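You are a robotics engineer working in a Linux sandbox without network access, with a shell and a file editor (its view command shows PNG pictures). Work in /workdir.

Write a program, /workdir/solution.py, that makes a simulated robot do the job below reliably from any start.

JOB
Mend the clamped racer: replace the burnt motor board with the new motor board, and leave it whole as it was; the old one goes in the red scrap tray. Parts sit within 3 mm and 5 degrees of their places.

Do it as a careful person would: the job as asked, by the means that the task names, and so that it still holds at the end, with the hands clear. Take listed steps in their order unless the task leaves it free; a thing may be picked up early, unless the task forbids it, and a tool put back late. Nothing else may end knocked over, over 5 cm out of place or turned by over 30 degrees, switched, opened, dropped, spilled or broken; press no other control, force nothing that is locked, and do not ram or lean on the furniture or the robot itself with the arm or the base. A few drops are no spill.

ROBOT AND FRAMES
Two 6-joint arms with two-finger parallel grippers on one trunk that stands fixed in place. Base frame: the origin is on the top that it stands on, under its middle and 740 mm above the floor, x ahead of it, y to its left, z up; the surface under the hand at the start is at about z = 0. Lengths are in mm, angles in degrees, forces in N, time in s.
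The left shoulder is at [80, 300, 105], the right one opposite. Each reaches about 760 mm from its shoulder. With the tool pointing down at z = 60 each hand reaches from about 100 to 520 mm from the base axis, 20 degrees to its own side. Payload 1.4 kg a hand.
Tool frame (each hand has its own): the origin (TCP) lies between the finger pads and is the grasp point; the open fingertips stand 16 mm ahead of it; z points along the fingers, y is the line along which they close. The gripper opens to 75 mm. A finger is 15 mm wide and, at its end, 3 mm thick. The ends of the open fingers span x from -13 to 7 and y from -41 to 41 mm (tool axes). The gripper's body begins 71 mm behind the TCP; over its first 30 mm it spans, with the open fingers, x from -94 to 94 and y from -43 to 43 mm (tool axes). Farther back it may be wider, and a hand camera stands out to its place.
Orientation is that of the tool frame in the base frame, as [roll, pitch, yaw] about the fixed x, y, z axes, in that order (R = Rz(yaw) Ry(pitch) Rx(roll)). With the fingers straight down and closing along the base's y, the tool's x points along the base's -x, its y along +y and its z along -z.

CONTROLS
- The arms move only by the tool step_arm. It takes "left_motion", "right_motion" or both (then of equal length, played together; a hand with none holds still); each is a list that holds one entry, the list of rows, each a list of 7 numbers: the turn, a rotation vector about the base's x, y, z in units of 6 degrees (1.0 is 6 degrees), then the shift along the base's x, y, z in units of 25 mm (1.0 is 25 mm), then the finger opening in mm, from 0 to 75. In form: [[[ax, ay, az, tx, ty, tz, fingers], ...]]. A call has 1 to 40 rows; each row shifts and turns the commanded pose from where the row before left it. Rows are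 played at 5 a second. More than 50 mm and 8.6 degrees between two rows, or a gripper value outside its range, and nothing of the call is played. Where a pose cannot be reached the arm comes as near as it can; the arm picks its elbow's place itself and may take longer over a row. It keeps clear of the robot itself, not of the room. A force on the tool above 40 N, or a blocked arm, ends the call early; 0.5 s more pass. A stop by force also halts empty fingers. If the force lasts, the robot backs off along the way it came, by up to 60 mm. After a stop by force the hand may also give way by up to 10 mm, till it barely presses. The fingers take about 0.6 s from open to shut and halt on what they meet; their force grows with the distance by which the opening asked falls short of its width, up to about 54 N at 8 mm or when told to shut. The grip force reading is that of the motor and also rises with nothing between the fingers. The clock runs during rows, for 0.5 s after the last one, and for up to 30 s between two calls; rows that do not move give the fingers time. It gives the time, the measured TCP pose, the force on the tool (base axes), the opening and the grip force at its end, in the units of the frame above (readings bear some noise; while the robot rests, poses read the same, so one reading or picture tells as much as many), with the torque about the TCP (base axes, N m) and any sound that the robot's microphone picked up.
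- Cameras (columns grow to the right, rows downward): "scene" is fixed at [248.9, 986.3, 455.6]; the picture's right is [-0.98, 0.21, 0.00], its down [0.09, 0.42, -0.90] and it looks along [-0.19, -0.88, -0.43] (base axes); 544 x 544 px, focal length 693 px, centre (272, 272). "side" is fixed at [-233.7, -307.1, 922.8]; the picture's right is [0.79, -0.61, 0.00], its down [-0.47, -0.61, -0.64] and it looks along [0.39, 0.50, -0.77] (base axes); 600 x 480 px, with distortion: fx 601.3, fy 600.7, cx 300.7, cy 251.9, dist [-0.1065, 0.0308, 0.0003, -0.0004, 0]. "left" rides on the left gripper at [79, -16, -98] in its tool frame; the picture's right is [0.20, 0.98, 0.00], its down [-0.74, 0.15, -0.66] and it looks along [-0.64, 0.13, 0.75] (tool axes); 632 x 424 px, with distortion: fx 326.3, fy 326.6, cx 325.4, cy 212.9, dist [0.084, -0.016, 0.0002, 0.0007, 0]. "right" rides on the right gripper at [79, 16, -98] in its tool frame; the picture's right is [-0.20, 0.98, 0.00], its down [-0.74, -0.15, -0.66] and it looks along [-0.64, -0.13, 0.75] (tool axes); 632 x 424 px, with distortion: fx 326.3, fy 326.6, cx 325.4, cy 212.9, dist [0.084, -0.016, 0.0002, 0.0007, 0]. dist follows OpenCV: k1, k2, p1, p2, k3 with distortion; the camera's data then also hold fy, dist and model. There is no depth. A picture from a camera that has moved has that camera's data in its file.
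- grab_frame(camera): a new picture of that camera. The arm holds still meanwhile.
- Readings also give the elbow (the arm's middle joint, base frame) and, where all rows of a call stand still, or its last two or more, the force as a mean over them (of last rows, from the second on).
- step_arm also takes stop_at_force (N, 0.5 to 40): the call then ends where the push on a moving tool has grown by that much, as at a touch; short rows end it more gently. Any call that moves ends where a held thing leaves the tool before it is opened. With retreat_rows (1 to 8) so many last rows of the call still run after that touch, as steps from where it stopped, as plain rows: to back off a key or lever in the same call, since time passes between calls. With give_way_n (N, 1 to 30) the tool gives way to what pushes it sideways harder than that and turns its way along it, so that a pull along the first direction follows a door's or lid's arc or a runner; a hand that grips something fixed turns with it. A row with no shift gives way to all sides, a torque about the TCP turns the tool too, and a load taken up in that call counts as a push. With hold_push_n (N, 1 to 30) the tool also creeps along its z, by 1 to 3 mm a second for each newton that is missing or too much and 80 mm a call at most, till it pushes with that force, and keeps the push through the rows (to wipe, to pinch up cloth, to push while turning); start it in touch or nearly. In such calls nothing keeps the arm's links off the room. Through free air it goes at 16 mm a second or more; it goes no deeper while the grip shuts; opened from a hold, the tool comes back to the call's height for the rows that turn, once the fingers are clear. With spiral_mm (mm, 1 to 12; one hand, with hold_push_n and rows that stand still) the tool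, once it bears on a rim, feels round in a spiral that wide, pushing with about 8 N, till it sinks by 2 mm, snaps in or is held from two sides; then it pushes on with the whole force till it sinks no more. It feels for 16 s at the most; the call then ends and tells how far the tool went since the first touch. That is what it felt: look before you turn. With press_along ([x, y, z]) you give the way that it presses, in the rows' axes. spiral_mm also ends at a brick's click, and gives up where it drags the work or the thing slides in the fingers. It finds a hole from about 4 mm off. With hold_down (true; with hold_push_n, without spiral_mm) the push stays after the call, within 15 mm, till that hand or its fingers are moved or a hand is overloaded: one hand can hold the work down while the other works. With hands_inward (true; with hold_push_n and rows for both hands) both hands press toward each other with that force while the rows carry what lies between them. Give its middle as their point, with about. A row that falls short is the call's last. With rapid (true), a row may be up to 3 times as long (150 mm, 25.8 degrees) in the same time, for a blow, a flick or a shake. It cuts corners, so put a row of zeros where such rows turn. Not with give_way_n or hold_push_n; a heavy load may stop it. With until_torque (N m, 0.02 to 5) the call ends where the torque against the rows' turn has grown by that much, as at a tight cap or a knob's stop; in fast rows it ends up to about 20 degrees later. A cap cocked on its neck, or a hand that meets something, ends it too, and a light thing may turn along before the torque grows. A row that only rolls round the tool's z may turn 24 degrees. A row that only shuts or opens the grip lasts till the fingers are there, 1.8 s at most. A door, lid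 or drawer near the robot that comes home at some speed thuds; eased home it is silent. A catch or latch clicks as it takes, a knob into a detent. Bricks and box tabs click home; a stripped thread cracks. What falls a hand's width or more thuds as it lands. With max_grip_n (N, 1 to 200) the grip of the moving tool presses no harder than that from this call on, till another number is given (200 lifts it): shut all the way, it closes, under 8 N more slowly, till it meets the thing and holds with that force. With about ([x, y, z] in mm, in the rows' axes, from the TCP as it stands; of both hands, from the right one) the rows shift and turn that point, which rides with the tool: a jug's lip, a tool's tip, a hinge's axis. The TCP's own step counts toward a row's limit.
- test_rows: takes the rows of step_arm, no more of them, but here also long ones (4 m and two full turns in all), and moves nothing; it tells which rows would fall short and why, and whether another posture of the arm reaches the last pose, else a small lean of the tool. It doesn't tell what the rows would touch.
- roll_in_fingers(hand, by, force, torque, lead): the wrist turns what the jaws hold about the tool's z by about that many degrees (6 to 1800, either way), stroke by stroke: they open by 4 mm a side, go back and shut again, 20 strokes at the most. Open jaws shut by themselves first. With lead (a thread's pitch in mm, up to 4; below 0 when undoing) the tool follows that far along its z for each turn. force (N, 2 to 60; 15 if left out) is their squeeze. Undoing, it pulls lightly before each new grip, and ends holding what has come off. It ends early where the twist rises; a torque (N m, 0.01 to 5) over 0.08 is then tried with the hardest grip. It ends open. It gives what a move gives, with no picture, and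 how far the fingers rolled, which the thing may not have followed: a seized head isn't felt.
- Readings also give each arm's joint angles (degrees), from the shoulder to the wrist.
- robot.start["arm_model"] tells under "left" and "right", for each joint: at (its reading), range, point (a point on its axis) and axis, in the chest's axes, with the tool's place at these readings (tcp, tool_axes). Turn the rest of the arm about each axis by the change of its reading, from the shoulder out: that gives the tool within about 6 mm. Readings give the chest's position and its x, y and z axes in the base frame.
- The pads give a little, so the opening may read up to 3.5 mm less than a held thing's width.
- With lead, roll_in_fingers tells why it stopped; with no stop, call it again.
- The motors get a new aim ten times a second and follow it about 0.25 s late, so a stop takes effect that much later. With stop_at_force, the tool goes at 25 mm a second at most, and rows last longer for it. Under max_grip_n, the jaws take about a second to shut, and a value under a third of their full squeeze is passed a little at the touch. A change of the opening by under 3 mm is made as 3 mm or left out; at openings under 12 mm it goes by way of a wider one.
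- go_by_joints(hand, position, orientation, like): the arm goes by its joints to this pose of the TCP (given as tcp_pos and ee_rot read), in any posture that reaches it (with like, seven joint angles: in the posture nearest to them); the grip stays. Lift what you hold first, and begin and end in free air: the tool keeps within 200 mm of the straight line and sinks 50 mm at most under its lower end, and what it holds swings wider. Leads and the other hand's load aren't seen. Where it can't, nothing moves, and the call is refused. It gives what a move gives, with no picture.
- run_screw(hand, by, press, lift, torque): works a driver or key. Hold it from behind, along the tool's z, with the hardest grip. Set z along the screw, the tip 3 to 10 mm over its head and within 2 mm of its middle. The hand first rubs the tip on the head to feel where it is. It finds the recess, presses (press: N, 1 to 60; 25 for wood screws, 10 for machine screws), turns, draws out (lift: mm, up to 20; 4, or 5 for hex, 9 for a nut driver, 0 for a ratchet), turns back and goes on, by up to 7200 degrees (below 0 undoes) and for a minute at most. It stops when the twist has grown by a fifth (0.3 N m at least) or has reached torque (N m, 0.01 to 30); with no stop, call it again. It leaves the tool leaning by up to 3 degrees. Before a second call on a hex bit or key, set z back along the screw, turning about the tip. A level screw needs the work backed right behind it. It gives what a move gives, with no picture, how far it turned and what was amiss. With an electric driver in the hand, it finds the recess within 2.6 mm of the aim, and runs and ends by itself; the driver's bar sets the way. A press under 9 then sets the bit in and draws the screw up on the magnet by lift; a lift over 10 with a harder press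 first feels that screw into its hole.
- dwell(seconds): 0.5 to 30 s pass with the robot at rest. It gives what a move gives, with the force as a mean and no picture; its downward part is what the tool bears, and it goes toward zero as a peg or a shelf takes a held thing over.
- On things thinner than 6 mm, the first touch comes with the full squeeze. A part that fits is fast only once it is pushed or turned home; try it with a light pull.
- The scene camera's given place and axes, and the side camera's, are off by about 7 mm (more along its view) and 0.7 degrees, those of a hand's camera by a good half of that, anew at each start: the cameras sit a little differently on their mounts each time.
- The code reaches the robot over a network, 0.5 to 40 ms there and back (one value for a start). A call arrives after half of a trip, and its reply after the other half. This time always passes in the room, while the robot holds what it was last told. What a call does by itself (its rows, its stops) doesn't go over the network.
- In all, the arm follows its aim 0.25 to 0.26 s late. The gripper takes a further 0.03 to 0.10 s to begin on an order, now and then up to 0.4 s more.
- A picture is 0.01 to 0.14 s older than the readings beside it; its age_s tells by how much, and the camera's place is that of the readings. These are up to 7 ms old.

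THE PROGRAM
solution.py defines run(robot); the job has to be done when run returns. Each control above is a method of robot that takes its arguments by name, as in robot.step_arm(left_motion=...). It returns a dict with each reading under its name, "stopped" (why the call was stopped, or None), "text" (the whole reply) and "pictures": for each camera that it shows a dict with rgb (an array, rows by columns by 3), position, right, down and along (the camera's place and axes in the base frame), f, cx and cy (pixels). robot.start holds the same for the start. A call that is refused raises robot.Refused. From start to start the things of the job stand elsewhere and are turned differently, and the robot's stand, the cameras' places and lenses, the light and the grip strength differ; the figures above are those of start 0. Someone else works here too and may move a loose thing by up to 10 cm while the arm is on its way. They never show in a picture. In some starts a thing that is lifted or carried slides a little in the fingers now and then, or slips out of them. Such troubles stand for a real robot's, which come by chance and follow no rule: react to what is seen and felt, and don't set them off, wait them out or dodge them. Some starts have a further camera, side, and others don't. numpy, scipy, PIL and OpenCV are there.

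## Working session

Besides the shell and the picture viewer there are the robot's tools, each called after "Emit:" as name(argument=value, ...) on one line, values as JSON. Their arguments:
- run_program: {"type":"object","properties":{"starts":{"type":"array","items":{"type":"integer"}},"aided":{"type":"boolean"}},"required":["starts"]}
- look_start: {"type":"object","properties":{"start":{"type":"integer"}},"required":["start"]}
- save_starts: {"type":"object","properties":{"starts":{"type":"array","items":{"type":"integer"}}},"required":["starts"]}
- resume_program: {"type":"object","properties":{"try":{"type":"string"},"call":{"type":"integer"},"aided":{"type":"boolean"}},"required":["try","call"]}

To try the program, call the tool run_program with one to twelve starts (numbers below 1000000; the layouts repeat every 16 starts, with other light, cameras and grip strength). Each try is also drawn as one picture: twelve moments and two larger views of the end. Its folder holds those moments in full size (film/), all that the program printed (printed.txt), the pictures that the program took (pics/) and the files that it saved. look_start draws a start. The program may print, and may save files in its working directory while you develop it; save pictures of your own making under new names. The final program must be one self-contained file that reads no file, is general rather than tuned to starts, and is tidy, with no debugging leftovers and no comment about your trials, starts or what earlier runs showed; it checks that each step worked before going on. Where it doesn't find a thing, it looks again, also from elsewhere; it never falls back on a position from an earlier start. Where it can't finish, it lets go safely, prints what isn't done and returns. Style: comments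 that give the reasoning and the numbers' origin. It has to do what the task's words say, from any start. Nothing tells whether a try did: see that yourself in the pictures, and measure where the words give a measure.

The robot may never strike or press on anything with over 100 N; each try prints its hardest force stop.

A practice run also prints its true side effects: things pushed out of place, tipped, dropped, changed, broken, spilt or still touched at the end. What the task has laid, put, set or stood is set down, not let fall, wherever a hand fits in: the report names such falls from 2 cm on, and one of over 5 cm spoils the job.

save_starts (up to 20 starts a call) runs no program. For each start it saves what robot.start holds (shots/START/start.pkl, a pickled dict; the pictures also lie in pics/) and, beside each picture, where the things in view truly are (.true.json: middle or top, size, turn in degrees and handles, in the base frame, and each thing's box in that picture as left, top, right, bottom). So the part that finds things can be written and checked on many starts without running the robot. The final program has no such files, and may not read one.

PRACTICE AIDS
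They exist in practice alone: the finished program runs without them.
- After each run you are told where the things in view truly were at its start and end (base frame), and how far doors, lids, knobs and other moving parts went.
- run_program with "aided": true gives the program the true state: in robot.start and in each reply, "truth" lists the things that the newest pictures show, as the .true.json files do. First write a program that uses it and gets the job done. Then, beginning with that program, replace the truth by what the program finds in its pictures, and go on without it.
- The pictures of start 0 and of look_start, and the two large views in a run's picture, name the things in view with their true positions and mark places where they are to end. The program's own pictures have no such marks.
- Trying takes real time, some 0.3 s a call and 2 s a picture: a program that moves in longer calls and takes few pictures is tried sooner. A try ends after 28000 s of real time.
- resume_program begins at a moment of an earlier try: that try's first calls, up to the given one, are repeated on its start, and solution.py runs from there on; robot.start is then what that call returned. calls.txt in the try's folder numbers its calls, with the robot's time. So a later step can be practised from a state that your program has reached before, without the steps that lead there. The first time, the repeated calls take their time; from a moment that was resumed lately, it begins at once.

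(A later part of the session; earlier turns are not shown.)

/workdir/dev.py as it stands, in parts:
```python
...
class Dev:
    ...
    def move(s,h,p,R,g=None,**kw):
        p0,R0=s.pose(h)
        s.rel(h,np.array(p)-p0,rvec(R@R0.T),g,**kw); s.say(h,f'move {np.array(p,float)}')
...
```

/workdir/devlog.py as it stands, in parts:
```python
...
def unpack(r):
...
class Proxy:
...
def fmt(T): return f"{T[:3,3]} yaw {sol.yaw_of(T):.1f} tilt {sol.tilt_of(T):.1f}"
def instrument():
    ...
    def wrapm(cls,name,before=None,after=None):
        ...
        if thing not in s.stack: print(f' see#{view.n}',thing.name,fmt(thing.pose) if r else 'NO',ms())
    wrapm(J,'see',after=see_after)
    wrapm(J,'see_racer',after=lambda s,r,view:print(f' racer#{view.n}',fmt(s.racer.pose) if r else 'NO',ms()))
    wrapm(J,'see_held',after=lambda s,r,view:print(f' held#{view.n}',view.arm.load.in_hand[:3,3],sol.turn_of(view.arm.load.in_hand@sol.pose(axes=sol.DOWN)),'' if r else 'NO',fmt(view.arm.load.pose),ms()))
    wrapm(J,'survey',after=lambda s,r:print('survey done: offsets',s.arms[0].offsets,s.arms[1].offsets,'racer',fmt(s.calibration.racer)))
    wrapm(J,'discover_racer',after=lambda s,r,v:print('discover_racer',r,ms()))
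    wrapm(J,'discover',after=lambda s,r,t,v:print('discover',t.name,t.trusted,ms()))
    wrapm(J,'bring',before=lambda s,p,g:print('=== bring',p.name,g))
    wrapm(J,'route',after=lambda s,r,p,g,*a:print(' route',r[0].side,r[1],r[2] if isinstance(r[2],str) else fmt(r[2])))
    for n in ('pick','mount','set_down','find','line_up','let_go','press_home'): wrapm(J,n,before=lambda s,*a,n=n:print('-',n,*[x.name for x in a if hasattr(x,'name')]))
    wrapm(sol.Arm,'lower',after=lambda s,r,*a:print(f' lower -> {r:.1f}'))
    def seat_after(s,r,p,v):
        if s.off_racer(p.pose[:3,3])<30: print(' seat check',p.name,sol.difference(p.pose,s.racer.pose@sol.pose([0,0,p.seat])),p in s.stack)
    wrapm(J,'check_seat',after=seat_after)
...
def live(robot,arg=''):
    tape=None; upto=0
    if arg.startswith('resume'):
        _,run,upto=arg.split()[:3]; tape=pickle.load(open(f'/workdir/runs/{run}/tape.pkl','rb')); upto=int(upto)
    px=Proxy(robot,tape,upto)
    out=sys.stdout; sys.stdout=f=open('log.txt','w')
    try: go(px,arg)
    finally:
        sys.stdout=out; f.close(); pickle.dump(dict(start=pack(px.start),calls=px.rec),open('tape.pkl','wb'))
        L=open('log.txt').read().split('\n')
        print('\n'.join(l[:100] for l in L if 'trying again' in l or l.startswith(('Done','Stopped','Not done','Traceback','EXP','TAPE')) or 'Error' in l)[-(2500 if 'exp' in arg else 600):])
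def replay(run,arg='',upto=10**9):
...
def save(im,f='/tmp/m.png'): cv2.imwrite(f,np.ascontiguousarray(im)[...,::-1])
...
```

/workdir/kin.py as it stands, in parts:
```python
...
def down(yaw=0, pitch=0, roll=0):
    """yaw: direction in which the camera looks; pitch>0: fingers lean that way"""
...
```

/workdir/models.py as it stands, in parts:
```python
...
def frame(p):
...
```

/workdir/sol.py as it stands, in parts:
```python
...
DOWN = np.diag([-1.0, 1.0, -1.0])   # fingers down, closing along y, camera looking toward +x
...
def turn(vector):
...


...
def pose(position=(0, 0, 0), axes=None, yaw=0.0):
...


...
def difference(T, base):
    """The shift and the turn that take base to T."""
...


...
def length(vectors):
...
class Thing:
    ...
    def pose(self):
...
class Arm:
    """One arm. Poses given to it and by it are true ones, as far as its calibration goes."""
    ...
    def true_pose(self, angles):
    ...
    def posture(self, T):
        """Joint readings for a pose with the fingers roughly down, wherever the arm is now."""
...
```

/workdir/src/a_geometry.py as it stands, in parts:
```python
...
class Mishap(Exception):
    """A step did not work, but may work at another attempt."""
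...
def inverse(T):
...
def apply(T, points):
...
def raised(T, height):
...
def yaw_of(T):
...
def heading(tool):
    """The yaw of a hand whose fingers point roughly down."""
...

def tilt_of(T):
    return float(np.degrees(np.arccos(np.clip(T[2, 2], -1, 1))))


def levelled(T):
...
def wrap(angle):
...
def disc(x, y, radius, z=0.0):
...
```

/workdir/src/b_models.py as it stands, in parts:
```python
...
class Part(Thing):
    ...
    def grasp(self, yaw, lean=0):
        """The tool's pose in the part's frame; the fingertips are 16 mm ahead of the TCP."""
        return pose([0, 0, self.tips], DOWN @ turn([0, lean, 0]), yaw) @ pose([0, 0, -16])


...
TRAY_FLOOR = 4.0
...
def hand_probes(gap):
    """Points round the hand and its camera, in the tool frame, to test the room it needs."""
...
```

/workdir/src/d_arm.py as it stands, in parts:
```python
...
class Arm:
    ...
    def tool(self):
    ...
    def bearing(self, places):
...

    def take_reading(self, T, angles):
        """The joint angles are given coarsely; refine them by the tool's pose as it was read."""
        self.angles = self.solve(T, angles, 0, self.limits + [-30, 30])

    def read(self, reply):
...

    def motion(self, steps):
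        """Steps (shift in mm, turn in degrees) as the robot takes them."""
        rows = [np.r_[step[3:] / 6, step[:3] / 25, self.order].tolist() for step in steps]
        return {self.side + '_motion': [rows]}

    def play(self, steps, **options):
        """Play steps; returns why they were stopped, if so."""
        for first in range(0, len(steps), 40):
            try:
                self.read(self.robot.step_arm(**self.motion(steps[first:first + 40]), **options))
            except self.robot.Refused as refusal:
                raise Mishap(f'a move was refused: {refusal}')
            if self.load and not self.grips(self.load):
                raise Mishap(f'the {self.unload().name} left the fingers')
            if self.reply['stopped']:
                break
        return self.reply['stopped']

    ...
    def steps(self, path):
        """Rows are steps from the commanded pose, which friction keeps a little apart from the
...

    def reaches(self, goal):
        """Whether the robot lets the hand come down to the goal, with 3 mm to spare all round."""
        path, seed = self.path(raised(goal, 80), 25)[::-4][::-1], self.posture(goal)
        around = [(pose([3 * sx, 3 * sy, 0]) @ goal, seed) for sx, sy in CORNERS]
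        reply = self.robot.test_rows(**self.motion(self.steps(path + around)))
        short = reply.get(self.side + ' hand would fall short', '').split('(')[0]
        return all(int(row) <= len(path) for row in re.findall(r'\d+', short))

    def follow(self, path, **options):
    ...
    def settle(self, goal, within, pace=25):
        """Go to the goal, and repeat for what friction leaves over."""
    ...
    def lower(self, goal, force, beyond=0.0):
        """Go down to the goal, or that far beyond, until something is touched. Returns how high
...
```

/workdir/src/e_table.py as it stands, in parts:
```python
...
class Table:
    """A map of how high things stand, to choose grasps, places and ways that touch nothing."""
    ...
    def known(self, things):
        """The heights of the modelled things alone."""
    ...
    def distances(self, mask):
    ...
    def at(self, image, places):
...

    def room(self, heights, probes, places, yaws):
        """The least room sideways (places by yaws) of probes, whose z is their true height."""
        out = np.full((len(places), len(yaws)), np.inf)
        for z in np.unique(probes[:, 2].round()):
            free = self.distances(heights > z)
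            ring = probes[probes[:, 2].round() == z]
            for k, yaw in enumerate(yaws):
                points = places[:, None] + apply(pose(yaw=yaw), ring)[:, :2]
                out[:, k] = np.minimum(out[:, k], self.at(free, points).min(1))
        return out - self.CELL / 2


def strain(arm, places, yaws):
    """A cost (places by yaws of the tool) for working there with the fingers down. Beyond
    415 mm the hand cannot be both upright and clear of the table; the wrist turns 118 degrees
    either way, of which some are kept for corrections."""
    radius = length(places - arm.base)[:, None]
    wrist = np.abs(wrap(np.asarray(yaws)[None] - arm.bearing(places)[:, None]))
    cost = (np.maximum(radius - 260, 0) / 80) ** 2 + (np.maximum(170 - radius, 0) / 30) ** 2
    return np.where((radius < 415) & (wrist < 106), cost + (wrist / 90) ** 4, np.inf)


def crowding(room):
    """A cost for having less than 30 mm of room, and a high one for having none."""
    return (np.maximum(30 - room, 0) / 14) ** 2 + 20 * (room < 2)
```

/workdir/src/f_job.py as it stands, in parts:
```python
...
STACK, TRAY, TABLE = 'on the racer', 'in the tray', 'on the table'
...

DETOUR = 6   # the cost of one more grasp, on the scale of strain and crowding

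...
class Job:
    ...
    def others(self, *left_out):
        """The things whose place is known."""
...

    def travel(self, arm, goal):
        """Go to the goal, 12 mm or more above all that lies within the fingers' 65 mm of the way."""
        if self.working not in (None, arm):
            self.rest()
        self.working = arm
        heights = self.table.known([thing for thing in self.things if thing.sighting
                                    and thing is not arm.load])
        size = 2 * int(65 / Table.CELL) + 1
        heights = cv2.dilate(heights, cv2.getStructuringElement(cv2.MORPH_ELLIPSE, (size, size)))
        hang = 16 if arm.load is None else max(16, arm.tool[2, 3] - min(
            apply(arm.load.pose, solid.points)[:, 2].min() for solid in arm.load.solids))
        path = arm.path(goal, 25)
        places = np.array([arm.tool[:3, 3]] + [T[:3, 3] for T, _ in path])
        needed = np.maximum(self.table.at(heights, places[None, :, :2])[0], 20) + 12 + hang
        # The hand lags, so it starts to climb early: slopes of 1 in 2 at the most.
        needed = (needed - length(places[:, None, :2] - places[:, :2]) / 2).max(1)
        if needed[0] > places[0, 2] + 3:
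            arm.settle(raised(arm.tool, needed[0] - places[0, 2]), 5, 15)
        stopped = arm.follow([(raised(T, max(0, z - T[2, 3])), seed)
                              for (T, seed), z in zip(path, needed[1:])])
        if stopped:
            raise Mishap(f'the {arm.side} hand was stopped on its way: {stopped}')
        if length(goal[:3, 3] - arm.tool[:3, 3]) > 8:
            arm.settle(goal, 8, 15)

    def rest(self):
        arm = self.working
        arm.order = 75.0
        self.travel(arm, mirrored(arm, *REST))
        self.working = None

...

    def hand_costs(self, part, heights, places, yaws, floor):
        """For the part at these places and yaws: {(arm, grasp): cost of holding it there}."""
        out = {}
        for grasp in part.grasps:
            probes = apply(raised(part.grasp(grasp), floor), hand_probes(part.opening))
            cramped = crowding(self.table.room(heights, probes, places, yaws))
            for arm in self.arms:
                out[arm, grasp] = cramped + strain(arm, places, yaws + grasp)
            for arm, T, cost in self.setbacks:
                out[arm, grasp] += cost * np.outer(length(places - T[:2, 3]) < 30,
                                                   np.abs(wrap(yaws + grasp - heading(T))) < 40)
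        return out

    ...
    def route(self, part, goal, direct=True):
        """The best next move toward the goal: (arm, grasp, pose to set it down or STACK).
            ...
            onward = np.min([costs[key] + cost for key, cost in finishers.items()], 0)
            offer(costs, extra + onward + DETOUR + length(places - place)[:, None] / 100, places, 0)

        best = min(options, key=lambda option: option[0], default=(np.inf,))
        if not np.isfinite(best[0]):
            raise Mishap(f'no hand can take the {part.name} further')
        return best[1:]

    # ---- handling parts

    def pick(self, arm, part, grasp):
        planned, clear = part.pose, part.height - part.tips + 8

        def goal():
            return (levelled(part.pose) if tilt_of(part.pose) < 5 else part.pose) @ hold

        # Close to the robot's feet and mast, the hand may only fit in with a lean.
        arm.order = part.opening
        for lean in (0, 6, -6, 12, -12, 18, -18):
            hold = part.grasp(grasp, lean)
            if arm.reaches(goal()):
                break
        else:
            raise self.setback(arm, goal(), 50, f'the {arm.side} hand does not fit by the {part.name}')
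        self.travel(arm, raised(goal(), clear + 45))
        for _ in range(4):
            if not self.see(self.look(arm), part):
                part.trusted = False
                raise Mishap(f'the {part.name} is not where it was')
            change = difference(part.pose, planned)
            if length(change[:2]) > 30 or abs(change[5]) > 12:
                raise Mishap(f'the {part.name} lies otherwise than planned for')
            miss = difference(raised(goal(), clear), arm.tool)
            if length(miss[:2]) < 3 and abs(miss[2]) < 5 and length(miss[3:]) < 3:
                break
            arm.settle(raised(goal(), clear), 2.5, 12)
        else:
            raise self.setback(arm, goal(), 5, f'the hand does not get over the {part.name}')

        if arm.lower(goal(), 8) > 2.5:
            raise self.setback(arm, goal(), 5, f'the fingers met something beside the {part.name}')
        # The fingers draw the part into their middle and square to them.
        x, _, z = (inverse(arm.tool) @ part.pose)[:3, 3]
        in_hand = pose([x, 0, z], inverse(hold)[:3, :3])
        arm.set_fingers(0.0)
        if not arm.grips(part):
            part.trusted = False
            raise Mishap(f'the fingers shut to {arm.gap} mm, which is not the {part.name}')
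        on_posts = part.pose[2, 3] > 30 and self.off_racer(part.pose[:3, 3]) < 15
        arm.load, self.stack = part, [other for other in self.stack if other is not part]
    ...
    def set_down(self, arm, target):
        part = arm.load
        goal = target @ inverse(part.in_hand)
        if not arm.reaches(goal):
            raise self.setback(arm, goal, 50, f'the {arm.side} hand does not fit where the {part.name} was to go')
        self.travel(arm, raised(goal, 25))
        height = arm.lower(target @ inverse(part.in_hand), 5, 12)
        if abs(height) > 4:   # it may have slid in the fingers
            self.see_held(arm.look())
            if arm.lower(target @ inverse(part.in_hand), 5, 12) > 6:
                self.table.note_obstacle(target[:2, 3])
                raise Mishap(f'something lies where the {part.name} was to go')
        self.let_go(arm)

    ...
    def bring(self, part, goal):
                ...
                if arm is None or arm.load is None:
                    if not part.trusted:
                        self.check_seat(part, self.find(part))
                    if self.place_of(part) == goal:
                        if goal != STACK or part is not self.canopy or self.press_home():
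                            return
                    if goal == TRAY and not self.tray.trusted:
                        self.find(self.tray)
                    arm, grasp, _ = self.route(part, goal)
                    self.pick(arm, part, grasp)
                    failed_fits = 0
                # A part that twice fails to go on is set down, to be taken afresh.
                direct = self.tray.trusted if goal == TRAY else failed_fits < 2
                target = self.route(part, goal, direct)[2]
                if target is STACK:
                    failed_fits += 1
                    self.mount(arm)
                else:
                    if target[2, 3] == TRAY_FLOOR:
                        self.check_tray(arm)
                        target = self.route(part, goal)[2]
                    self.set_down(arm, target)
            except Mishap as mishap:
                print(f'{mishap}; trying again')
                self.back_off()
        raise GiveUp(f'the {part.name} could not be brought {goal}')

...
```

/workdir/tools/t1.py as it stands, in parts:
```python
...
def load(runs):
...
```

```bash
cd /workdir && for s in 17 21 23; do echo "== $s"; sed -n '/=== bring new/,$p' runs/023_start$s/log.txt | grep -v '^  #[0-9]* t[0-9]' | cut -c1-170 | head -24; done; python - <<'E'
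import pickle
for s in (17,21,23):
  t=pickle.load(open(f'runs/023_start{s}/tape.pkl','rb'))
  print([r['text'] for n,k,r in t['calls'] if n=='test_rows' and 'every' not in r['text']][0])
E
```

```text
== 17
=== bring new motor board on the racer
 route right 180 [204. -84.   0.] yaw -135.9 tilt 0.0
- pick new motor board
 see#85 new motor board [ 191.2 -139.2   -0.7] yaw -168.8 tilt 0.2 (0.98/201)
 see#88 new motor board [ 188.1 -140.4    0.1] yaw -168.3 tilt 0.7 (0.96/237)
 lower -> 1.2
 route right 180 [204. -84.   0.] yaw -135.9 tilt 0.0
- set_down
 lower -> 0.7
- let_go
- find new motor board
 see#99 new motor board [204.8 -83.8   0.9] yaw -135.8 tilt 0.5 (0.94/194)
 route left 0 on the racer
- pick new motor board
  #100 test left hand would fall short: row 3, 4, 5, 6, 7, 8, 9, 10 (row 3: the arm would meet the other arm; short by 26.0 mm and 8
  #101 test left hand would fall short: row 3, 4, 5, 6, 7, 8, 9, 10 (row 3: the arm would meet the other arm; short by 32.0 mm and 1
  #102 test left hand would fall short: row 3, 4, 5, 6, 7, 8, 9, 10 (row 3: the arm would meet the other arm; short by 18.0 mm and 6
  #103 test left hand would fall short: row 3, 4, 5, 6, 7, 8, 9, 10 (row 3: the arm would meet the other arm; short by 38.0 mm and 1
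  #104 test left hand would fall short: row 3, 4, 5, 6, 7, 8, 9, 10 (row 3: the arm would meet the other arm; short by 9.0 mm and 3.
  #105 test left hand would fall short: row 3, 4, 5, 6, 7, 8, 9, 10 (row 3: the arm would meet the other arm; short by 44.0 mm and 1
  #106 test left hand would fall short: row 4, 5, 6, 7, 8, 9, 10 (row 4: the arm would meet the other arm; short by 69.0 mm and 23.0
the left hand does not fit by the new motor board; trying again
 route right 180 [172. -84.   0.] yaw -60.9 tilt 0.0
- pick new motor board
== 21
=== bring new motor board on the racer
 route right 0 [204. -84.   0.] yaw -30.0 tilt 0.0
- pick new motor board
  #85 test right hand would fall short: row 4, 5, 6, 7 (row 4: the arm would meet the robot's body; short by 63.0 mm and 0.0 degree
  #86 test right hand would fall short: row 4, 5, 6, 7 (row 4: the arm would meet the robot's body; short by 44.0 mm and 0.0 degree
  #87 test right hand would fall short: row 4, 5, 6, 7 (row 4: the arm would meet the robot's body; short by 77.0 mm and 0.0 degree
  #88 test right hand would fall short: row 4, 5, 6, 7 (row 4: the arm would meet the robot's body; short by 20.0 mm and 0.0 degree
  #89 test right hand would fall short: row 3, 4, 5, 6, 7 (row 3: the arm would meet the robot's body; short by 30.0 mm and 10.0 de
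  #90 test right hand would fall short: row 7 (row 7: the arm would meet the robot's body; short by 4.0 mm and 0.0 degrees; no clea
  #91 test right hand would fall short: row 3, 4, 5, 6, 7 (row 3: the arm would meet the robot's body; short by 53.0 mm and 18.0 de
the right hand does not fit by the new motor board; trying again
 route right 270 [ 124. -100.    0.] yaw -135.0 tilt 0.0
- pick new motor board
  #93 test right hand would fall short: row 6, 7, 8, 9 (row 6: the arm would meet the robot's body; short by 58.0 mm and 0.0 degree
  #94 test right hand would fall short: row 6, 7, 8, 9 (row 6: the arm would meet the robot's body; short by 56.0 mm and 0.0 degree
  #95 test right hand would fall short: row 7, 8, 9, 10 (row 7: the arm would meet the robot's body; short by 57.0 mm and 0.0 degre
  #96 test right hand would fall short: row 5, 6, 7, 8 (row 5: the arm would meet the robot's body; short by 55.0 mm and 0.0 degree
  #97 test right hand would fall short: row 8, 9, 10, 11 (row 8: the arm would meet the robot's body; short by 58.0 mm and 0.0 degr
  #98 test right hand would fall short: row 5, 6, 7, 8 (row 5: the arm would meet the robot's body; short by 54.0 mm and 0.0 degree
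  #99 test right hand would fall short: row 9, 10, 11, 12 (row 9: the arm would meet the robot's body; short by 60.0 mm and 0.0 deg
the right hand does not fit by the new motor board; trying again
 route right 90 [236. -68.   0.] yaw -75.0 tilt 0.0
- pick new motor board
  #101 test right hand would fall short: row 8, 9, 10, 11 (row 8: the arm would meet the robot's body; short by 57.0 mm and 0.0 degr
== 23
=== bring new motor board on the racer
 route right 180 [156. -68.   0.] yaw -134.6 tilt 0.0
- pick new motor board
 see#86 new motor board [158.9 -92.9   0.1] yaw -149.5 tilt 0.1 (1.00/242)
 see#89 new motor board [155.7 -96.9   0. ] yaw -149.9 tilt 0.6 (0.89/229)
 lower -> 9.0
the fingers met something beside the new motor board; trying again
 route left 0 on the racer
- pick new motor board
  #93 test left hand would fall short: row 4, 5, 6, 7, 8, 9, 10, 11 (row 4: the arm would meet the other arm; short by 30.0 mm and 
  #94 test left hand would fall short: row 4, 5, 6, 7, 8, 9, 10, 11 (row 4: the arm would meet the other arm; short by 36.0 mm and 
  #95 test left hand would fall short: row 4, 5, 6, 7, 8, 9, 10, 11 (row 4: the arm would meet the other arm; short by 22.0 mm and 
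  #96 test left hand would fall short: row 4, 5, 6, 7, 8, 9, 10, 11 (row 4: the arm would meet the other arm; short by 42.0 mm and 
  #97 test left hand would fall short: row 4, 5, 6, 7, 8, 9, 10, 11 (row 4: the arm would meet the other arm; short by 14.0 mm and 
  #98 test left hand would fall short: row 4, 5, 6, 7, 8, 9, 10, 11 (row 4: the arm would meet the other arm; short by 55.0 mm and 
  #99 test left hand would fall short: row 4, 5, 6, 7, 8, 9, 10, 11 (row 4: the arm would meet the other arm; short by 12.0 mm and 
the left hand does not fit by the new motor board; trying again
 route right 270 [ 156. -100.    0.] yaw -104.6 tilt 0.0
- pick new motor board
 see#103 new motor board [156.2 -97.4   1.1] yaw -149.6 tilt 0.4 (0.99/220)
 see#106 new motor board [154.7 -98.7   0.6] yaw -149.7 tilt 0.5 (0.87/241)
 lower -> 9.8
the fingers met something beside the new motor board; trying again
 route left 90 [140. 460.   0.] yaw 15.4 tilt 0.0
left hand would fall short: row 3, 4, 5, 6, 7, 8, 9, 10 (row 3: the arm would meet the other arm; short by 26.0 mm and 8.0 degrees; no clear posture reaches the last pose from here)
right hand would fall short: row 4, 5, 6, 7 (row 4: the arm would meet the robot's body; short by 63.0 mm and 0.0 degrees; no clear posture reaches the last pose from here; it does with the tool turned by [-29.0, -7.0, 1.0] degrees about the base axes)
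left hand would fall short: row 4, 5, 6, 7, 8, 9, 10, 11 (row 4: the arm would meet the other arm; short by 30.0 mm and 11.0 degrees; no clear posture reaches the last pose from here)
```

```bash
cd /workdir && sed -n '/=== bring new/,$p' runs/023_start23/log.txt | cut -c1-250 | head -16; grep -n "mount \(left\|right\)\|survey done" runs/023_start23/log.txt; echo; sed -n '/=== bring burnt/,$p' runs/023_start20/log.txt | cut -c1-220 | head -30
```

```text
=== bring new motor board on the racer
 route right 180 [156. -68.   0.] yaw -134.6 tilt 0.0
- pick new motor board
  #84 t137.2 l n3 d[-30.8 -32.4  53.5]  p[213.7 313.  129.9] F[-0.9  1.3 -1.1] gap 74.9/0.0  
  #85 t140.9 r n16 d[-43.7 223.6 -45.8]  p[ 180.7 -101.1   84.3] F[-0.7 -2.8 -0.4] gap 60.0/0.0  
 see#86 new motor board [158.9 -92.9   0.1] yaw -149.5 tilt 0.1 (1.00/242)
  #87 t142.8 r n5 d[-23.3   9.1 -48.5]  p[158.  -89.8  39.6] F[1.4 0.4 1.5] gap 60.0/0.0  
  #88 t143.6 r n1 d[-0.3 -2.5 -3.9]  p[157.  -92.5  34.9] F[0.1 0.  0.6] gap 60.0/0.2  
 see#89 new motor board [155.7 -96.9   0. ] yaw -149.9 tilt 0.6 (0.89/229)
  #90 t145.3 r n4 d[ -0.2   0.7 -14.1] {'stop_at_force': 8} p[155.1 -93.   32.1] F[ 0.3 -0.1 -0.1] gap 60.0/0.0 stopped in row 4 (right hand): the force on the tool changed by as muc 
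  #91 t146.7 r n3 d[  1.9   1.1 -11.2] {'stop_at_force': 8} p[155.3 -93.2  29.9] F[0.6 0.9 0. ] gap 60.0/0.1 stopped in row 3 (right hand): the force on the tool changed by as muc 
 lower -> 9.0
the fingers met something beside the new motor board; trying again
  #92 t148.8 r n8 d[-0.4 -0.7 77.1]  p[155.2 -94.5 101.4] F[ 0.3 -1.1  0.2] gap 60.0/0.1  
 route left 0 on the racer
- pick new motor board
6:mount left [ 5.3 -2.8 -2.2 -0.  -0.1 -0.1] (0.88/139 0.91/143 0.91/143 0.84/133 0.85/134)
13:mount right [-0.  -0.1  2.8  0.  -0.1  0.1] (0.96/165 0.97/166 0.92/158 0.60/103 0.96/165)
29:survey done: offsets [-0.  -0.  -0.5 -2.9  2.6  2. ] [ 0. -0. -0.  0.  0. -0.] racer [271.2  61.7   0. ] yaw 0.7 tilt 0.0

=== bring burnt motor board in the tray
 route left 0 [208.9 366.6   4. ] yaw -14.8 tilt 0.0
- pick burnt motor board
  #64 t118.3 l n14 d[ -94.  -187.3   52.4]  p[208.8  66.  128.9] F[-2.4  3.1 -1.1] gap 60.8/0.1  
 racer#65 [213.9  57.4  -0.2] yaw 0.0 tilt 1.0 (0.89/308)
  #66 t120.1 l n5 d[ -2.1  -0.5 -49.9]  p[208.3  63.6  81.2] F[-0.1  0.6  2. ] gap 60.8/0.1  
  #67 t120.8 l n1 d[-1.4  1.9 -2.4]  p[206.9  65.6  78.3] F[0.3 0.1 1.2] gap 60.8/0.0  
 racer#68 [213.   56.4  -0.3] yaw -0.1 tilt 1.3 (0.86/418)
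  #69 t122.5 l n4 d[ -1.   -1.1 -14.5] {'stop_at_force': 8} p[206.9  64.1  65.5] F[0.2 1.2 1.6] gap 60.8/0.0  
  #70 t123.2 l n1 d[-0.9  0.5 -1.8] {'stop_at_force': 8} p[205.1  65.9  59.4] F[ 0.8 -0.1  0.4] gap 60.8/0.0  
 lower -> -4.4
  #71 t124.5 l n3 d[0. 0. 0.]  p[205.9  64.3  59.2] F[ 1.9 -1.5  1.2] gap 46.8/53.5  
the fingers shut to 46.8 mm, which is not the burnt motor board; trying again
  #72 t125.9 l n3 d[0. 0. 0.]  p[205.8  64.3  59.2] F[ 0.9 -1.4  0.1] gap 59.8/0.0  
  #73 t127.4 l n5 d[ 0.1 -0.1 46.7]  p[205.   67.1 101. ] F[ 0.9 -0.8  0.1] gap 59.8/0.2  
- find burnt motor board
 racer#74 [214.4  57.6   0.2] yaw 0.2 tilt 0.9 (0.87/418)
 seat check burnt motor board [0. 0. 0. 0. 0. 0.] True
 route left 0 [208.8 367.7   4. ] yaw -14.8 tilt 0.0
- pick burnt motor board
  #76 t128.5 l n1 d[ 2.2 -1.4 23. ]  p[207.7  64.  124.3] F[-0.1 -0.2  0. ] gap 59.8/0.1  
 racer#77 [214.5  57.8  -0.1] yaw 0.1 tilt 0.8 (0.89/341)
  #78 t130.2 l n4 d[ -0.8   1.8 -45.1]  p[207.2  64.8  84.3] F[ 0.8 -1.2  1.1] gap 59.8/0.1  
  #79 t130.9 l n1 d[-0.4  0.8 -5.3]  p[206.7  64.3  81.5] F[-0.9 -0.8 -0.2] gap 59.8/0.0  
  #80 t131.7 l n1 d[ 0.1  1.3 -2.5]  p[207.2  65.9  78.9] F[-0.6  0.2  0.6] gap 59.8/0.1  
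 racer#81 [215.   57.6  -0.4] yaw 0.3 tilt 1.0 (0.87/430)
  #82 t133.3 l n4 d[  0.1  -0.6 -15.3] {'stop_at_force': 8} p[206.2  66.8  65. ] F[-0.4  0.3  0.6] gap 59.8/0.1  
 lower -> 1.3
  #83 t134.6 l n3 d[0. 0. 0.]  p[206.2  64.6  64.4] F[0.1 0.  3. ] gap 41.1/53.1  
  #84 t136.8 l n8 d[ 0.1 -0.1 35.8] {'stop_at_force': 20} p[205.4  67.1  92.4] F[-0.8 -0.2 -1.8] gap 41.1/52.9  
```

```bash
cd /workdir && ls runs/023_start23/pics | sed -n '40,70p' | tr '\n' ' '; python - <<'E'
import cv2,glob,numpy as np,pickle,devlog
def pic(run,n):
    t=pickle.load(open(f'runs/{run}/tape.pkl','rb')); r=devlog.unpack(t['calls'][n-1][2]); return list(r['pictures'].values())[0]['rgb']
devlog.save(np.hstack([pic('023_start23',89),pic('023_start23',106)]))
E
```

```text
057_left.png 061_left.json 061_left.png 064_left.json 064_left.png 078_left.json 078_left.png 081_left.json 081_left.png 084_left.json 084_left.png 093_left.json 093_left.png 101_left.json 101_left.png 105_right.json 105_right.png 109_right.json 109_right.png 124_right.json 124_right.png 127_right.json 127_right.png 142_right.json 142_right.png 144_right.json 144_right.png 151_right.json 151_right.png 153_right.json 153_right.png 
```

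View /tmp/m.png

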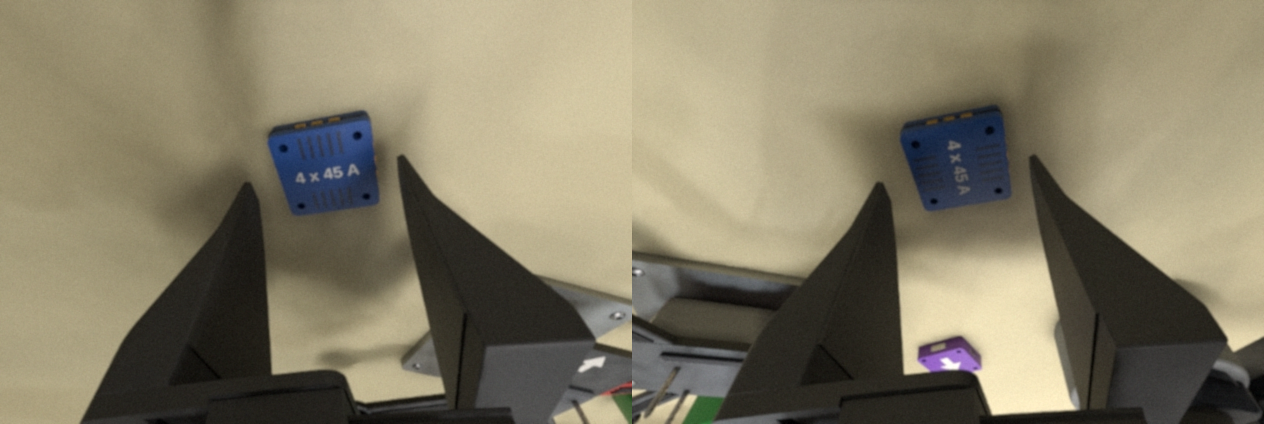

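```bash
cd /workdir && python - <<'E'
import pickle,numpy as np,devlog,time
from sol import *
class R: pass
r=R(); r.start=devlog.unpack(pickle.load(open('runs/023_start23/tape.pkl','rb'))['start'])
a=Arm(r,'left')
for lean in (0,-12,-24,12,24):
  for wrist in (0,60,100):
    out=[]
    for z in (19,50,95):
        ok=[q for q in range(60,620,10) if length(difference(T:=pose([60+q,300,z],DOWN@turn([0,lean,0]),wrist),a.true_pose(a.posture(T))))<0.5]
        out.append((min(ok),max(ok)) if ok else None)
    print(lean,wrist,out)
t=time.time(); a.posture(pose([300,200,19],DOWN,30)); print(time.time()-t)
E
```

```text
0 0 [(60, 460), (60, 440), (60, 410)]
0 60 [(60, 480), (60, 470), (60, 430)]
0 100 [(60, 510), (60, 490), (80, 460)]
-12 0 [(60, 510), (60, 500), (60, 480)]
-12 60 [(60, 510), (60, 500), (60, 470)]
-12 100 [(60, 500), (60, 480), (100, 440)]
-24 0 [(60, 570), (60, 560), (60, 540)]
-24 60 [(60, 540), (60, 530), (80, 500)]
-24 100 [(100, 480), (100, 460), (130, 410)]
12 0 [(60, 390), (60, 370), (60, 320)]
12 60 [(60, 450), (60, 430), (60, 380)]
12 100 [(60, 520), (60, 500), (80, 470)]
24 0 [(60, 320), (60, 290), (60, 200)]
24 60 [(60, 400), (60, 380), (60, 320)]
24 100 [(60, 520), (60, 510), (80, 480)]
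0.0012938976287841797
```

```bash
cd /workdir && python - <<'E'
def sub(f,a,b,n=1):
    s=open(f).read(); assert s.count(a)>=1,(f,a); assert n!=1 or s.count(a)==1,(f,a,s.count(a)); open(f,'w').write(s.replace(a,b))
def between(f,a,b,new):
    s=open(f).read(); i=s.index(a); j=s.index(b,i); open(f,'w').write(s[:i]+new+s[j:])
A,B,C,D,E,F=['src/'+x for x in ('a_geometry.py','b_models.py','c_vision.py','d_arm.py','e_table.py','f_job.py')]
sub(A,'''def tilt_of(T):''','''def lean_of(tool):
    """How far such a hand leans about the line along which it closes, raising its camera."""
    return float(np.degrees(np.arcsin(np.clip(tool[2, 0], -1, 1))))


def tilt_of(T):''')
sub(B,'''        """The tool's pose in the part's frame; the fingertips are 16 mm ahead of the TCP."""
        return pose([0, 0, self.tips], DOWN @ turn([0, lean, 0]), yaw) @ pose([0, 0, -16])
''','''        """The tool's pose in the part's frame. The fingertips are 16 mm ahead of the TCP, and
        one of their corners dips by 0.1 mm for each degree of lean."""
        tips = pose([0, 0, self.tips + abs(lean) / 15], DOWN @ turn([0, lean, 0]), yaw)
        return tips @ pose([0, 0, -16])

    @property
    def lying(self):
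        """Its pose; a tilt under 5 degrees is put down to the camera."""
        return levelled(self.pose) if tilt_of(self.pose) < 5 else self.pose

    @property
    def corners(self):
        return np.vstack([solid.points for solid in self.solids])
''')
sub(D,'''    def take_reading(self''','''    def bends_to(self, T):
        """Whether the joints allow that pose."""
        return length(difference(T, self.true_pose(self.posture(T)))) < 0.5

    def take_reading(self''')
between(E,'    def room(self','def crowding','''    def room(self, heights, probes, places, yaws):
        """The least room sideways (places by yaws) of probes, whose z is their true height."""
        out = np.full((len(places), len(yaws)), np.inf)
        levels = np.maximum(probes[:, 2] // 4 * 4, 0)
        for z in np.unique(levels):
            free = self.distances(heights > z)
            for k, yaw in enumerate(yaws):
                points = places[:, None] + apply(pose(yaw=yaw), probes[levels == z])[:, :2]
                out[:, k] = np.minimum(out[:, k], self.at(free, points).min(1))
        return out - self.CELL / 2


def strain(arm, places, headings):
    """A cost (places by headings) for working there with the fingers down. The arm is best at
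    170 to 260 mm from its foot; its wrist turns 118 degrees either way, of which some are kept
    for corrections."""
    radius = length(places - arm.base)[:, None]
    wrist = np.abs(wrap(headings - arm.bearing(places)[:, None]))
    cost = (np.maximum(radius - 260, 0) / 80) ** 2 + (np.maximum(170 - radius, 0) / 30) ** 2
    return np.where(wrist < 106, cost + (wrist / 90) ** 4, np.inf)


''')
between(F,'    def travel(self','    def rest(self','''    def make_way(self, arm):
        """One hand works at a time; the other waits at its side of the table."""
        if self.working not in (None, arm):
            self.rest()

    def travel(self, arm, goal):
        """Go to the goal, keeping hand and load 12 mm above all that lies within 30 mm of them,
        and above a board's height in any case."""
        self.make_way(arm)
        self.working = arm
        heights = self.table.known([thing for thing in self.things
                                    if thing.sighting and thing is not arm.load])
        size = 2 * int(30 / Table.CELL) + 1
        heights = cv2.dilate(heights, cv2.getStructuringElement(cv2.MORPH_ELLIPSE, (size, size)))
        probes = hand_probes(max(arm.gap, arm.order))
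        if arm.load:
            probes = np.vstack([probes, apply(arm.load.in_hand, arm.load.corners)])
        path = arm.path(goal, 25)
        poses = np.array([arm.tool] + [T for T, _ in path])
        points, places = np.array([apply(T, probes) for T in poses]), poses[:, :3, 3]
        lack = np.maximum(self.table.at(heights, points[..., :2]), 20) + 12 - points[..., 2]
        # The hand lags, so it starts to climb early: slopes of 1 in 2 at the most.
        needed = (places[:, 2] + lack.max(1) - length(places[:, None, :2] - places[:, :2]) / 2).max(1)
        if needed[0] > places[0, 2] + 3:
            arm.settle(raised(arm.tool, needed[0] - places[0, 2]), 5, 15)
        stopped = arm.follow([(raised(T, max(0, z - T[2, 3])), seed)
                              for (T, seed), z in zip(path, needed[1:])])
        if stopped:
            raise Mishap(f'the {arm.side} hand was stopped on its way: {stopped}')
        if length(goal[:3, 3] - arm.tool[:3, 3]) > 8:
            arm.settle(goal, 8, 15)

''')
between(F,'    def hand_costs(self','    # ---- handling parts','''    def hand_cost(self, part, arm, hold, heights, places, yaws):
        """The cost (places by yaws) of the tool's pose hold, shifted and turned so."""
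        headings = yaws + heading(hold)
        room = self.table.room(heights, apply(hold, hand_probes(part.opening)), places, yaws)
        cost = crowding(room) + strain(arm, places, headings)
        for other, T, penalty in self.setbacks:
            if other is arm:
                cost += penalty * np.outer(length(places - T[:2, 3]) < 30,
                                           np.abs(wrap(headings - heading(T))) < 40)
        return cost

    def setback(self, arm, T, penalty, message):
        """Make the tool pose T less likely to be chosen again; returns the Mishap to raise."""
        self.setbacks.append((arm, T, penalty))
        return Mishap(message)

    def next_moves(self, part, goal, holds, direct=True):
        """For each way to hold the part, (arm, tool pose in its frame): the cost of bringing it
        to the goal, and where it is to go next, which is STACK or a pose to set it down in.

        Where a hold does not serve at the goal, the part is set down on the table on the way,
        placed and turned so that the hold which does serve is an easy one.
        """
        here, heights = part.pose, self.table.heights(self.others(part))
        yaws = np.arange(0.0, 360, 15) + yaw_of(self.racer.pose)
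        outline = np.vstack([part.corners, disc(0, 0, part.half[0]), disc(0, 0, 8)])
        outline = np.unique(outline.round() * [1, 1, 0], axis=0)

        def costs(ways, places, floor):
            """The upright hand reaches 415 mm with room to lift; leaning out, it reaches less."""
            common = (crowding(self.table.room(heights, outline + [0, 0, floor], places, yaws))
                      + np.abs(wrap(yaws - yaw_of(here))) / 180)
            out = []
            for arm, hold in ways:
                near = length(places - arm.base) < 415 - 5.5 * max(lean_of(hold), 0)
                cost = self.hand_cost(part, arm, raised(hold, floor), heights, places, yaws)
                out.append(np.where(near[:, None], common + cost, np.inf))
            return np.array(out)

        def best(cost, places, floor):
            row, column = np.unravel_index(np.argmin(cost), cost.shape)
            return cost[row, column], pose([*places[row], floor], yaw=yaws[column])

        # Only the racer's own arm, with its camera over the nose, sees the posts well enough.
        finishers, finish = [(self.fitter, part.grasp(0))], np.zeros(1)
        moves = [(np.inf, None)] * len(holds)
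        if goal == TRAY:
            places = apply(self.tray.pose, [(x, y, 0) for x in range(-20, 21, 10)
                                            for y in range(-30, 31, 10)])[:, :2]
            finishers = [(arm, part.grasp(yaw)) for arm in self.arms for yaw in part.grasps]
            finish = costs(finishers, places, TRAY_FLOOR).min((1, 2))
            if direct:
                moves = [best(cost, places, TRAY_FLOOR) for cost in costs(holds, places, TRAY_FLOOR)]
        elif goal == STACK and direct:
            moves = [(0 if arm is self.fitter and abs(heading(hold)) < 45 and abs(lean_of(hold)) < 12
                      else np.inf, STACK) for arm, hold in holds]

        places = self.table.places[::4, ::4][(heights == 0)[::4, ::4]]
        places = places[np.min([length(places - arm.base) for arm in self.arms], 0) < 400]
        onward = np.min(costs(finishers, places, 0) + finish[:, None, None], 0)
        # Where no finisher reaches, the part at least gets nearer to one.
        onward = np.minimum(onward, 30 + length(places - self.fitter.base)[:, None] / 20)
        onward += DETOUR + length(places - here[:2, 3])[:, None] / 100
        relays = [best(cost + onward, places, 0) for cost in costs(holds, places, 0)]
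        return [min(pair, key=lambda move: move[0]) for pair in zip(moves, relays)]

    def destination(self, arm, goal, direct=True):
        """Where the held part is to go next."""
        part = arm.load
        cost, target = self.next_moves(part, goal, [(arm, inverse(part.in_hand))], direct)[0]
        if not np.isfinite(cost):
            raise Mishap(f'there is no place for the {part.name}')
        return target

    def choose_grasp(self, part, goal):
        """The best arm and hold for taking the part, counting what has to follow. Close to the
        racer or to the robot's feet and mast, the hand may only fit in with a lean."""
        if part in self.stack:
            return self.fitter, part.grasp(0)
        heights, place = self.table.heights(self.others(part)), part.pose[:2, 3]
        ways = [(arm, yaw) for arm in self.arms for yaw in part.grasps]
        moves = self.next_moves(part, goal, [(arm, part.grasp(yaw)) for arm, yaw in ways])
        options = []
        for (arm, yaw), (onward, _) in zip(ways, moves):
            for lean in LEANS:
                hold = part.grasp(yaw, lean)
                T = part.lying @ hold
                if arm.bends_to(T) and arm.bends_to(raised(T, part.height)):
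                    cost = self.hand_cost(part, arm, pose([*-place, 0]) @ T, heights, place[None], np.zeros(1))
                    options.append((cost.item() + onward + (lean / 10) ** 2, arm, hold))
        for cost, arm, hold in sorted(options, key=lambda option: option[0]):
            self.make_way(arm)
            if np.isfinite(cost) and arm.reaches(part.lying @ hold, part.opening):
                return arm, hold
        part.trusted = False
        raise Mishap(f'no hand gets at the {part.name}')

''')
between(F,'    def pick(self','        self.travel(arm, raised(goal(), clear + 45))','''    def pick(self, arm, part, hold):
        planned, clear = part.pose, part.height - part.tips + 8

        def goal():
            return part.lying @ hold

        arm.order = part.opening
''')
sub(F,'''        if arm.lower(goal(), 8) > 2.5:
            raise self.setback(arm, goal(), 5, f'the fingers met something beside the {part.name}')
''','''        height = arm.lower(goal(), 8)
        if height > 2.5:
            raise self.setback(arm, goal(), 5, f'the fingers met something beside the {part.name}')
        if height < -2:   # so deep, they would also shut on what lies under the part
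            arm.settle(goal(), 2, 4)
''')
sub(F,"if not arm.reaches(goal):","if not (arm.bends_to(goal) and arm.reaches(goal, part.opening)):")
sub(F,'''                    arm, grasp, _ = self.route(part, goal)
                    self.pick(arm, part, grasp)
''','''                    arm, hold = self.choose_grasp(part, goal)
                    self.pick(arm, part, hold)
''')
sub(F,"target = self.route(part, goal, direct)[2]","target = self.destination(arm, goal, direct)")
sub(F,"target = self.route(part, goal)[2]","target = self.destination(arm, goal)")
sub(F,"DETOUR = 6 ","LEANS = (0, 8, -8, 16, -16, 24, -24, 30)   # any more, and the gripper's body meets the table\nDETOUR = 6 ")
sub(D,'''    def motion(self, steps):''','''    def motion(self, steps, opening):''')
sub(D,"step[:3] / 25, self.order].tolist()","step[:3] / 25, opening].tolist()")
sub(D,"self.motion(steps[first:first + 40])","self.motion(steps[first:first + 40], self.order)")
sub(D,"def reaches(self, goal):","def reaches(self, goal, opening):")
sub(D,"self.motion(self.steps(path + around))","self.motion(self.steps(path + around), opening)")
s=open('devlog.py').read()
i=s.index("    wrapm(J,'route'"); j=s.index('\n',i)
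s=s[:i]+"""    wrapm(J,'choose_grasp',after=lambda s,r,p,g:print(' grasp',r[0].side,round(sol.heading(r[1])),'lean',round(sol.lean_of(r[1]))))
    wrapm(J,'destination',after=lambda s,r,*a:print(' dest',r if isinstance(r,str) else fmt(r)))"""+s[j:]
s=s.replace("2500 if 'exp' in arg else 600","2500 if 'exp' in arg else 400")
open('devlog.py','w').write(s)
E
python mk.py && python devlog.py 023_start23 -q | tail -12
```

```text
 racer#28 [271.3  61.5   0.3] yaw 0.8 tilt 0.5 (0.95/450)
 see#2 scrap tray [262.7 357.7  -0.5] yaw 0.9 tilt 0.3 (0.94/111 0.89/116 1.00/39 1.00/28 0.94/111)
discover scrap tray True ()
 see#26 new motor board [ 178.9 -100.2   -0.1] yaw -149.0 tilt 0.6 (0.51/21 0.58/47 0.51/60 0.92/139 0.52/38 0.98/160 0.98/160)
discover new motor board True ()
survey done: offsets [-0.  -0.  -0.5 -2.9  2.6  2. ] [ 0. -0. -0.  0.  0. -0.] racer [271.2  61.7   0. ] yaw 0.7 tilt 0.0
=== bring canopy on the table
 grasp left 0 lean 0
- pick canopy
TAPE DIVERGES at 29 test_rows step_arm ['left_motion'] ['left_motion']
end of tape
calls 28 pics 13 cpu 13.0 offsets [-0.  -0.  -0.5 -2.9  2.6  2. ] [ 0. -0. -0.  0.  0. -0.]
```

Emit:
run_program(starts=[22,17,18,21,23,24])

```text
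start 22: the program ran to its end; ended at 373 s after 305 calls; force stops 0; side effects: none; picture: runs/024_start22/film.png
truly, at the start (base frame, mm): new motor board middle [67.0, -147.0, 5.0], turned 74.0 degrees; drone canopy middle [197.0, 60.0, 58.0], turned -90.0 degrees; red scrap tray top [200.0, 350.0, 4.0], turned -90.0 degrees; scrap tray middle [200.0, 350.0, 13.0], turned -90.0 degrees; glue gun middle [565.0, -460.0, 18.0], turned -86.0 degrees; leaflet middle [450.0, -11.0, 133.0], turned -92.0 degrees; duct tape middle [565.0, 580.0, 24.0], turned -94.0 degrees
truly, at the end (base frame, mm): new motor board middle [205.0, 61.0, 49.0], turned -90.0 degrees; drone canopy middle [197.0, 60.0, 58.0], turned -90.0 degrees; burnt motor board middle [197.0, 361.0, 9.0], turned -16.0 degrees; red scrap tray top [200.0, 350.0, 4.0], turned -90.0 degrees; scrap tray middle [200.0, 350.0, 13.0], turned -90.0 degrees; leaflet middle [451.0, -15.0, 133.0], turned -92.0 degrees; glue gun middle [565.0, -460.0, 18.0], turned -86.0 degrees; duct tape middle [565.0, 580.0, 24.0], turned -94.0 degrees
the burnt motor board is not where it was; trying again
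the left hand does not fit where the burnt motor board was to go; trying again
the left hand does not fit where the burnt motor board was to go; trying again
Done: the new motor board is in the racer, the burnt one in the tray.

start 17: the program ran to its end; ended at 248 s after 160 calls; force stops 0; side effects: none; picture: runs/024_start17/film.png
truly, at the start (base frame, mm): new motor board middle [197.0, -140.0, 5.0], turned 102.0 degrees; drone canopy middle [197.0, 60.0, 58.0], turned -90.0 degrees; red scrap tray top [200.0, 350.0, 4.0], turned -90.0 degrees; scrap tray middle [200.0, 350.0, 13.0], turned -90.0 degrees; glue gun middle [565.0, -460.0, 18.0], turned -86.0 degrees; leaflet middle [495.0, 112.0, 133.0], turned -81.0 degrees; duct tape middle [565.0, 580.0, 24.0], turned -94.0 degrees
truly, at the end (base frame, mm): new motor board middle [205.0, 60.0, 49.0], turned -90.0 degrees; drone canopy middle [197.0, 60.0, 58.0], turned -90.0 degrees; burnt motor board middle [198.0, 373.0, 9.0], turned 1.0 degrees; red scrap tray top [200.0, 350.0, 4.0], turned -90.0 degrees; scrap tray middle [200.0, 350.0, 13.0], turned -90.0 degrees; leaflet middle [495.0, 112.0, 133.0], turned -81.0 degrees; glue gun middle [565.0, -460.0, 18.0], turned -86.0 degrees; duct tape middle [565.0, 580.0, 24.0], turned -94.0 degrees
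Done: the new motor board is in the racer, the burnt one in the tray.

start 18: the program ran to its end; ended at 375 s after 280 calls; force stops 0; side effects: none; picture: runs/024_start18/film.png
truly, at the start (base frame, mm): new motor board middle [101.0, -67.0, 5.0], turned -115.0 degrees; drone canopy middle [197.0, 160.0, 58.0], turned -90.0 degrees; red scrap tray top [200.0, 450.0, 4.0], turned -90.0 degrees; leaflet middle [541.0, 255.0, 133.0], turned -99.0 degrees; glue gun middle [565.0, -360.0, 18.0], turned -86.0 degrees; scrap tray middle [200.0, 450.0, 13.0], turned -90.0 degrees; duct tape middle [565.0, 680.0, 24.0], turned -94.0 degrees
truly, at the end (base frame, mm): new motor board middle [205.0, 160.0, 49.0], turned -90.0 degrees; drone canopy middle [197.0, 160.0, 58.0], turned -90.0 degrees; burnt motor board middle [189.0, 450.0, 9.0], turned -90.0 degrees; red scrap tray top [200.0, 450.0, 4.0], turned -90.0 degrees; scrap tray middle [200.0, 450.0, 13.0], turned -90.0 degrees; leaflet middle [541.0, 255.0, 133.0], turned -99.0 degrees; glue gun middle [565.0, -360.0, 18.0], turned -86.0 degrees
Done: the new motor board is in the racer, the burnt one in the tray.

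start 21: the program ran to its end; ended at 316 s after 228 calls; force stops 0; side effects: none; picture: runs/024_start21/film.png
truly, at the start (base frame, mm): new motor board middle [126.0, -192.0, 5.0], turned -30.0 degrees; drone canopy middle [247.0, 60.0, 58.0], turned -90.0 degrees; red scrap tray top [250.0, 350.0, 4.0], turned -90.0 degrees; scrap tray middle [250.0, 350.0, 13.0], turned -90.0 degrees; leaflet middle [505.0, 179.0, 133.0], turned -86.0 degrees; glue gun middle [615.0, -460.0, 18.0], turned -86.0 degrees; duct tape middle [615.0, 580.0, 24.0], turned -94.0 degrees
truly, at the end (base frame, mm): new motor board middle [126.0, -192.0, 5.0], turned -30.0 degrees; flight controller middle [87.0, 128.0, 5.0], turned -90.0 degrees; drone canopy middle [257.0, 209.0, 18.0], turned -120.0 degrees; burnt motor board middle [122.0, 454.0, 5.0], turned -60.0 degrees; red scrap tray top [250.0, 350.0, 4.0], turned -90.0 degrees; scrap tray middle [250.0, 350.0, 13.0], turned -90.0 degrees; glue gun middle [615.0, -460.0, 18.0], turned -86.0 degrees
ying again
the burnt motor board is not where it was; trying again
the burnt motor board is not where it was; trying again
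the burnt motor board is not where it was; trying again
the burnt motor board is not where it was; trying again
Stopped: the burnt motor board could not be brought in the tray.
Not done: burnt motor board in the tray; new motor board on the racer; flight controller on the race

start 23: the program ran to its end; ended at 429 s after 319 calls; force stops 0; side effects: none; picture: runs/024_start23/film.png
truly, at the start (base frame, mm): new motor board middle [161.0, -100.0, 5.0], turned 120.0 degrees; drone canopy middle [247.0, 60.0, 58.0], turned -90.0 degrees; red scrap tray top [250.0, 350.0, 4.0], turned -90.0 degrees; scrap tray middle [250.0, 350.0, 13.0], turned -90.0 degrees; glue gun middle [615.0, -460.0, 18.0], turned -86.0 degrees; leaflet middle [499.0, 65.0, 133.0], turned -76.0 degrees
truly, at the end (base frame, mm): new motor board middle [255.0, 60.0, 49.0], turned -90.0 degrees; drone canopy middle [247.0, 60.0, 58.0], turned -90.0 degrees; burnt motor board middle [237.0, 348.0, 9.0], turned -90.0 degrees; red scrap tray top [250.0, 350.0, 4.0], turned -90.0 degrees; scrap tray middle [250.0, 350.0, 13.0], turned -90.0 degrees; leaflet middle [499.0, 65.0, 133.0], turned -76.0 degrees; glue gun middle [615.0, -460.0, 18.0], turned -86.0 degrees
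Done: the new motor board is in the racer, the burnt one in the tray.

start 24: the program ran to its end; ended at 409 s after 275 calls; force stops 0; side effects: none; picture: runs/024_start24/film.png
truly, at the start (base frame, mm): new motor board middle [242.0, -216.0, 5.0], turned 87.0 degrees; drone canopy middle [247.0, 60.0, 58.0], turned -90.0 degrees; red scrap tray top [250.0, 350.0, 4.0], turned -90.0 degrees; scrap tray middle [250.0, 350.0, 13.0], turned -90.0 degrees; leaflet middle [580.0, 153.0, 133.0], turned -98.0 degrees; glue gun middle [615.0, -460.0, 18.0], turned -86.0 degrees; duct tape middle [615.0, 580.0, 24.0], turned -94.0 degrees
truly, at the end (base frame, mm): new motor board middle [255.0, 60.0, 49.0], turned -91.0 degrees; drone canopy middle [247.0, 60.0, 58.0], turned -90.0 degrees; burnt motor board middle [237.0, 351.0, 9.0], turned -90.0 degrees; red scrap tray top [250.0, 350.0, 4.0], turned -90.0 degrees; scrap tray middle [250.0, 350.0, 13.0], turned -90.0 degrees; leaflet middle [580.0, 153.0, 133.0], turned -98.0 degrees; glue gun middle [615.0, -460.0, 18.0], turned -86.0 degrees
the burnt motor board is not where it was; trying again
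the burnt motor board is not where it was; trying again
something lies where the burnt motor board was to go; trying again
Done: the new motor board is in the racer, the burnt one in the tray.
```

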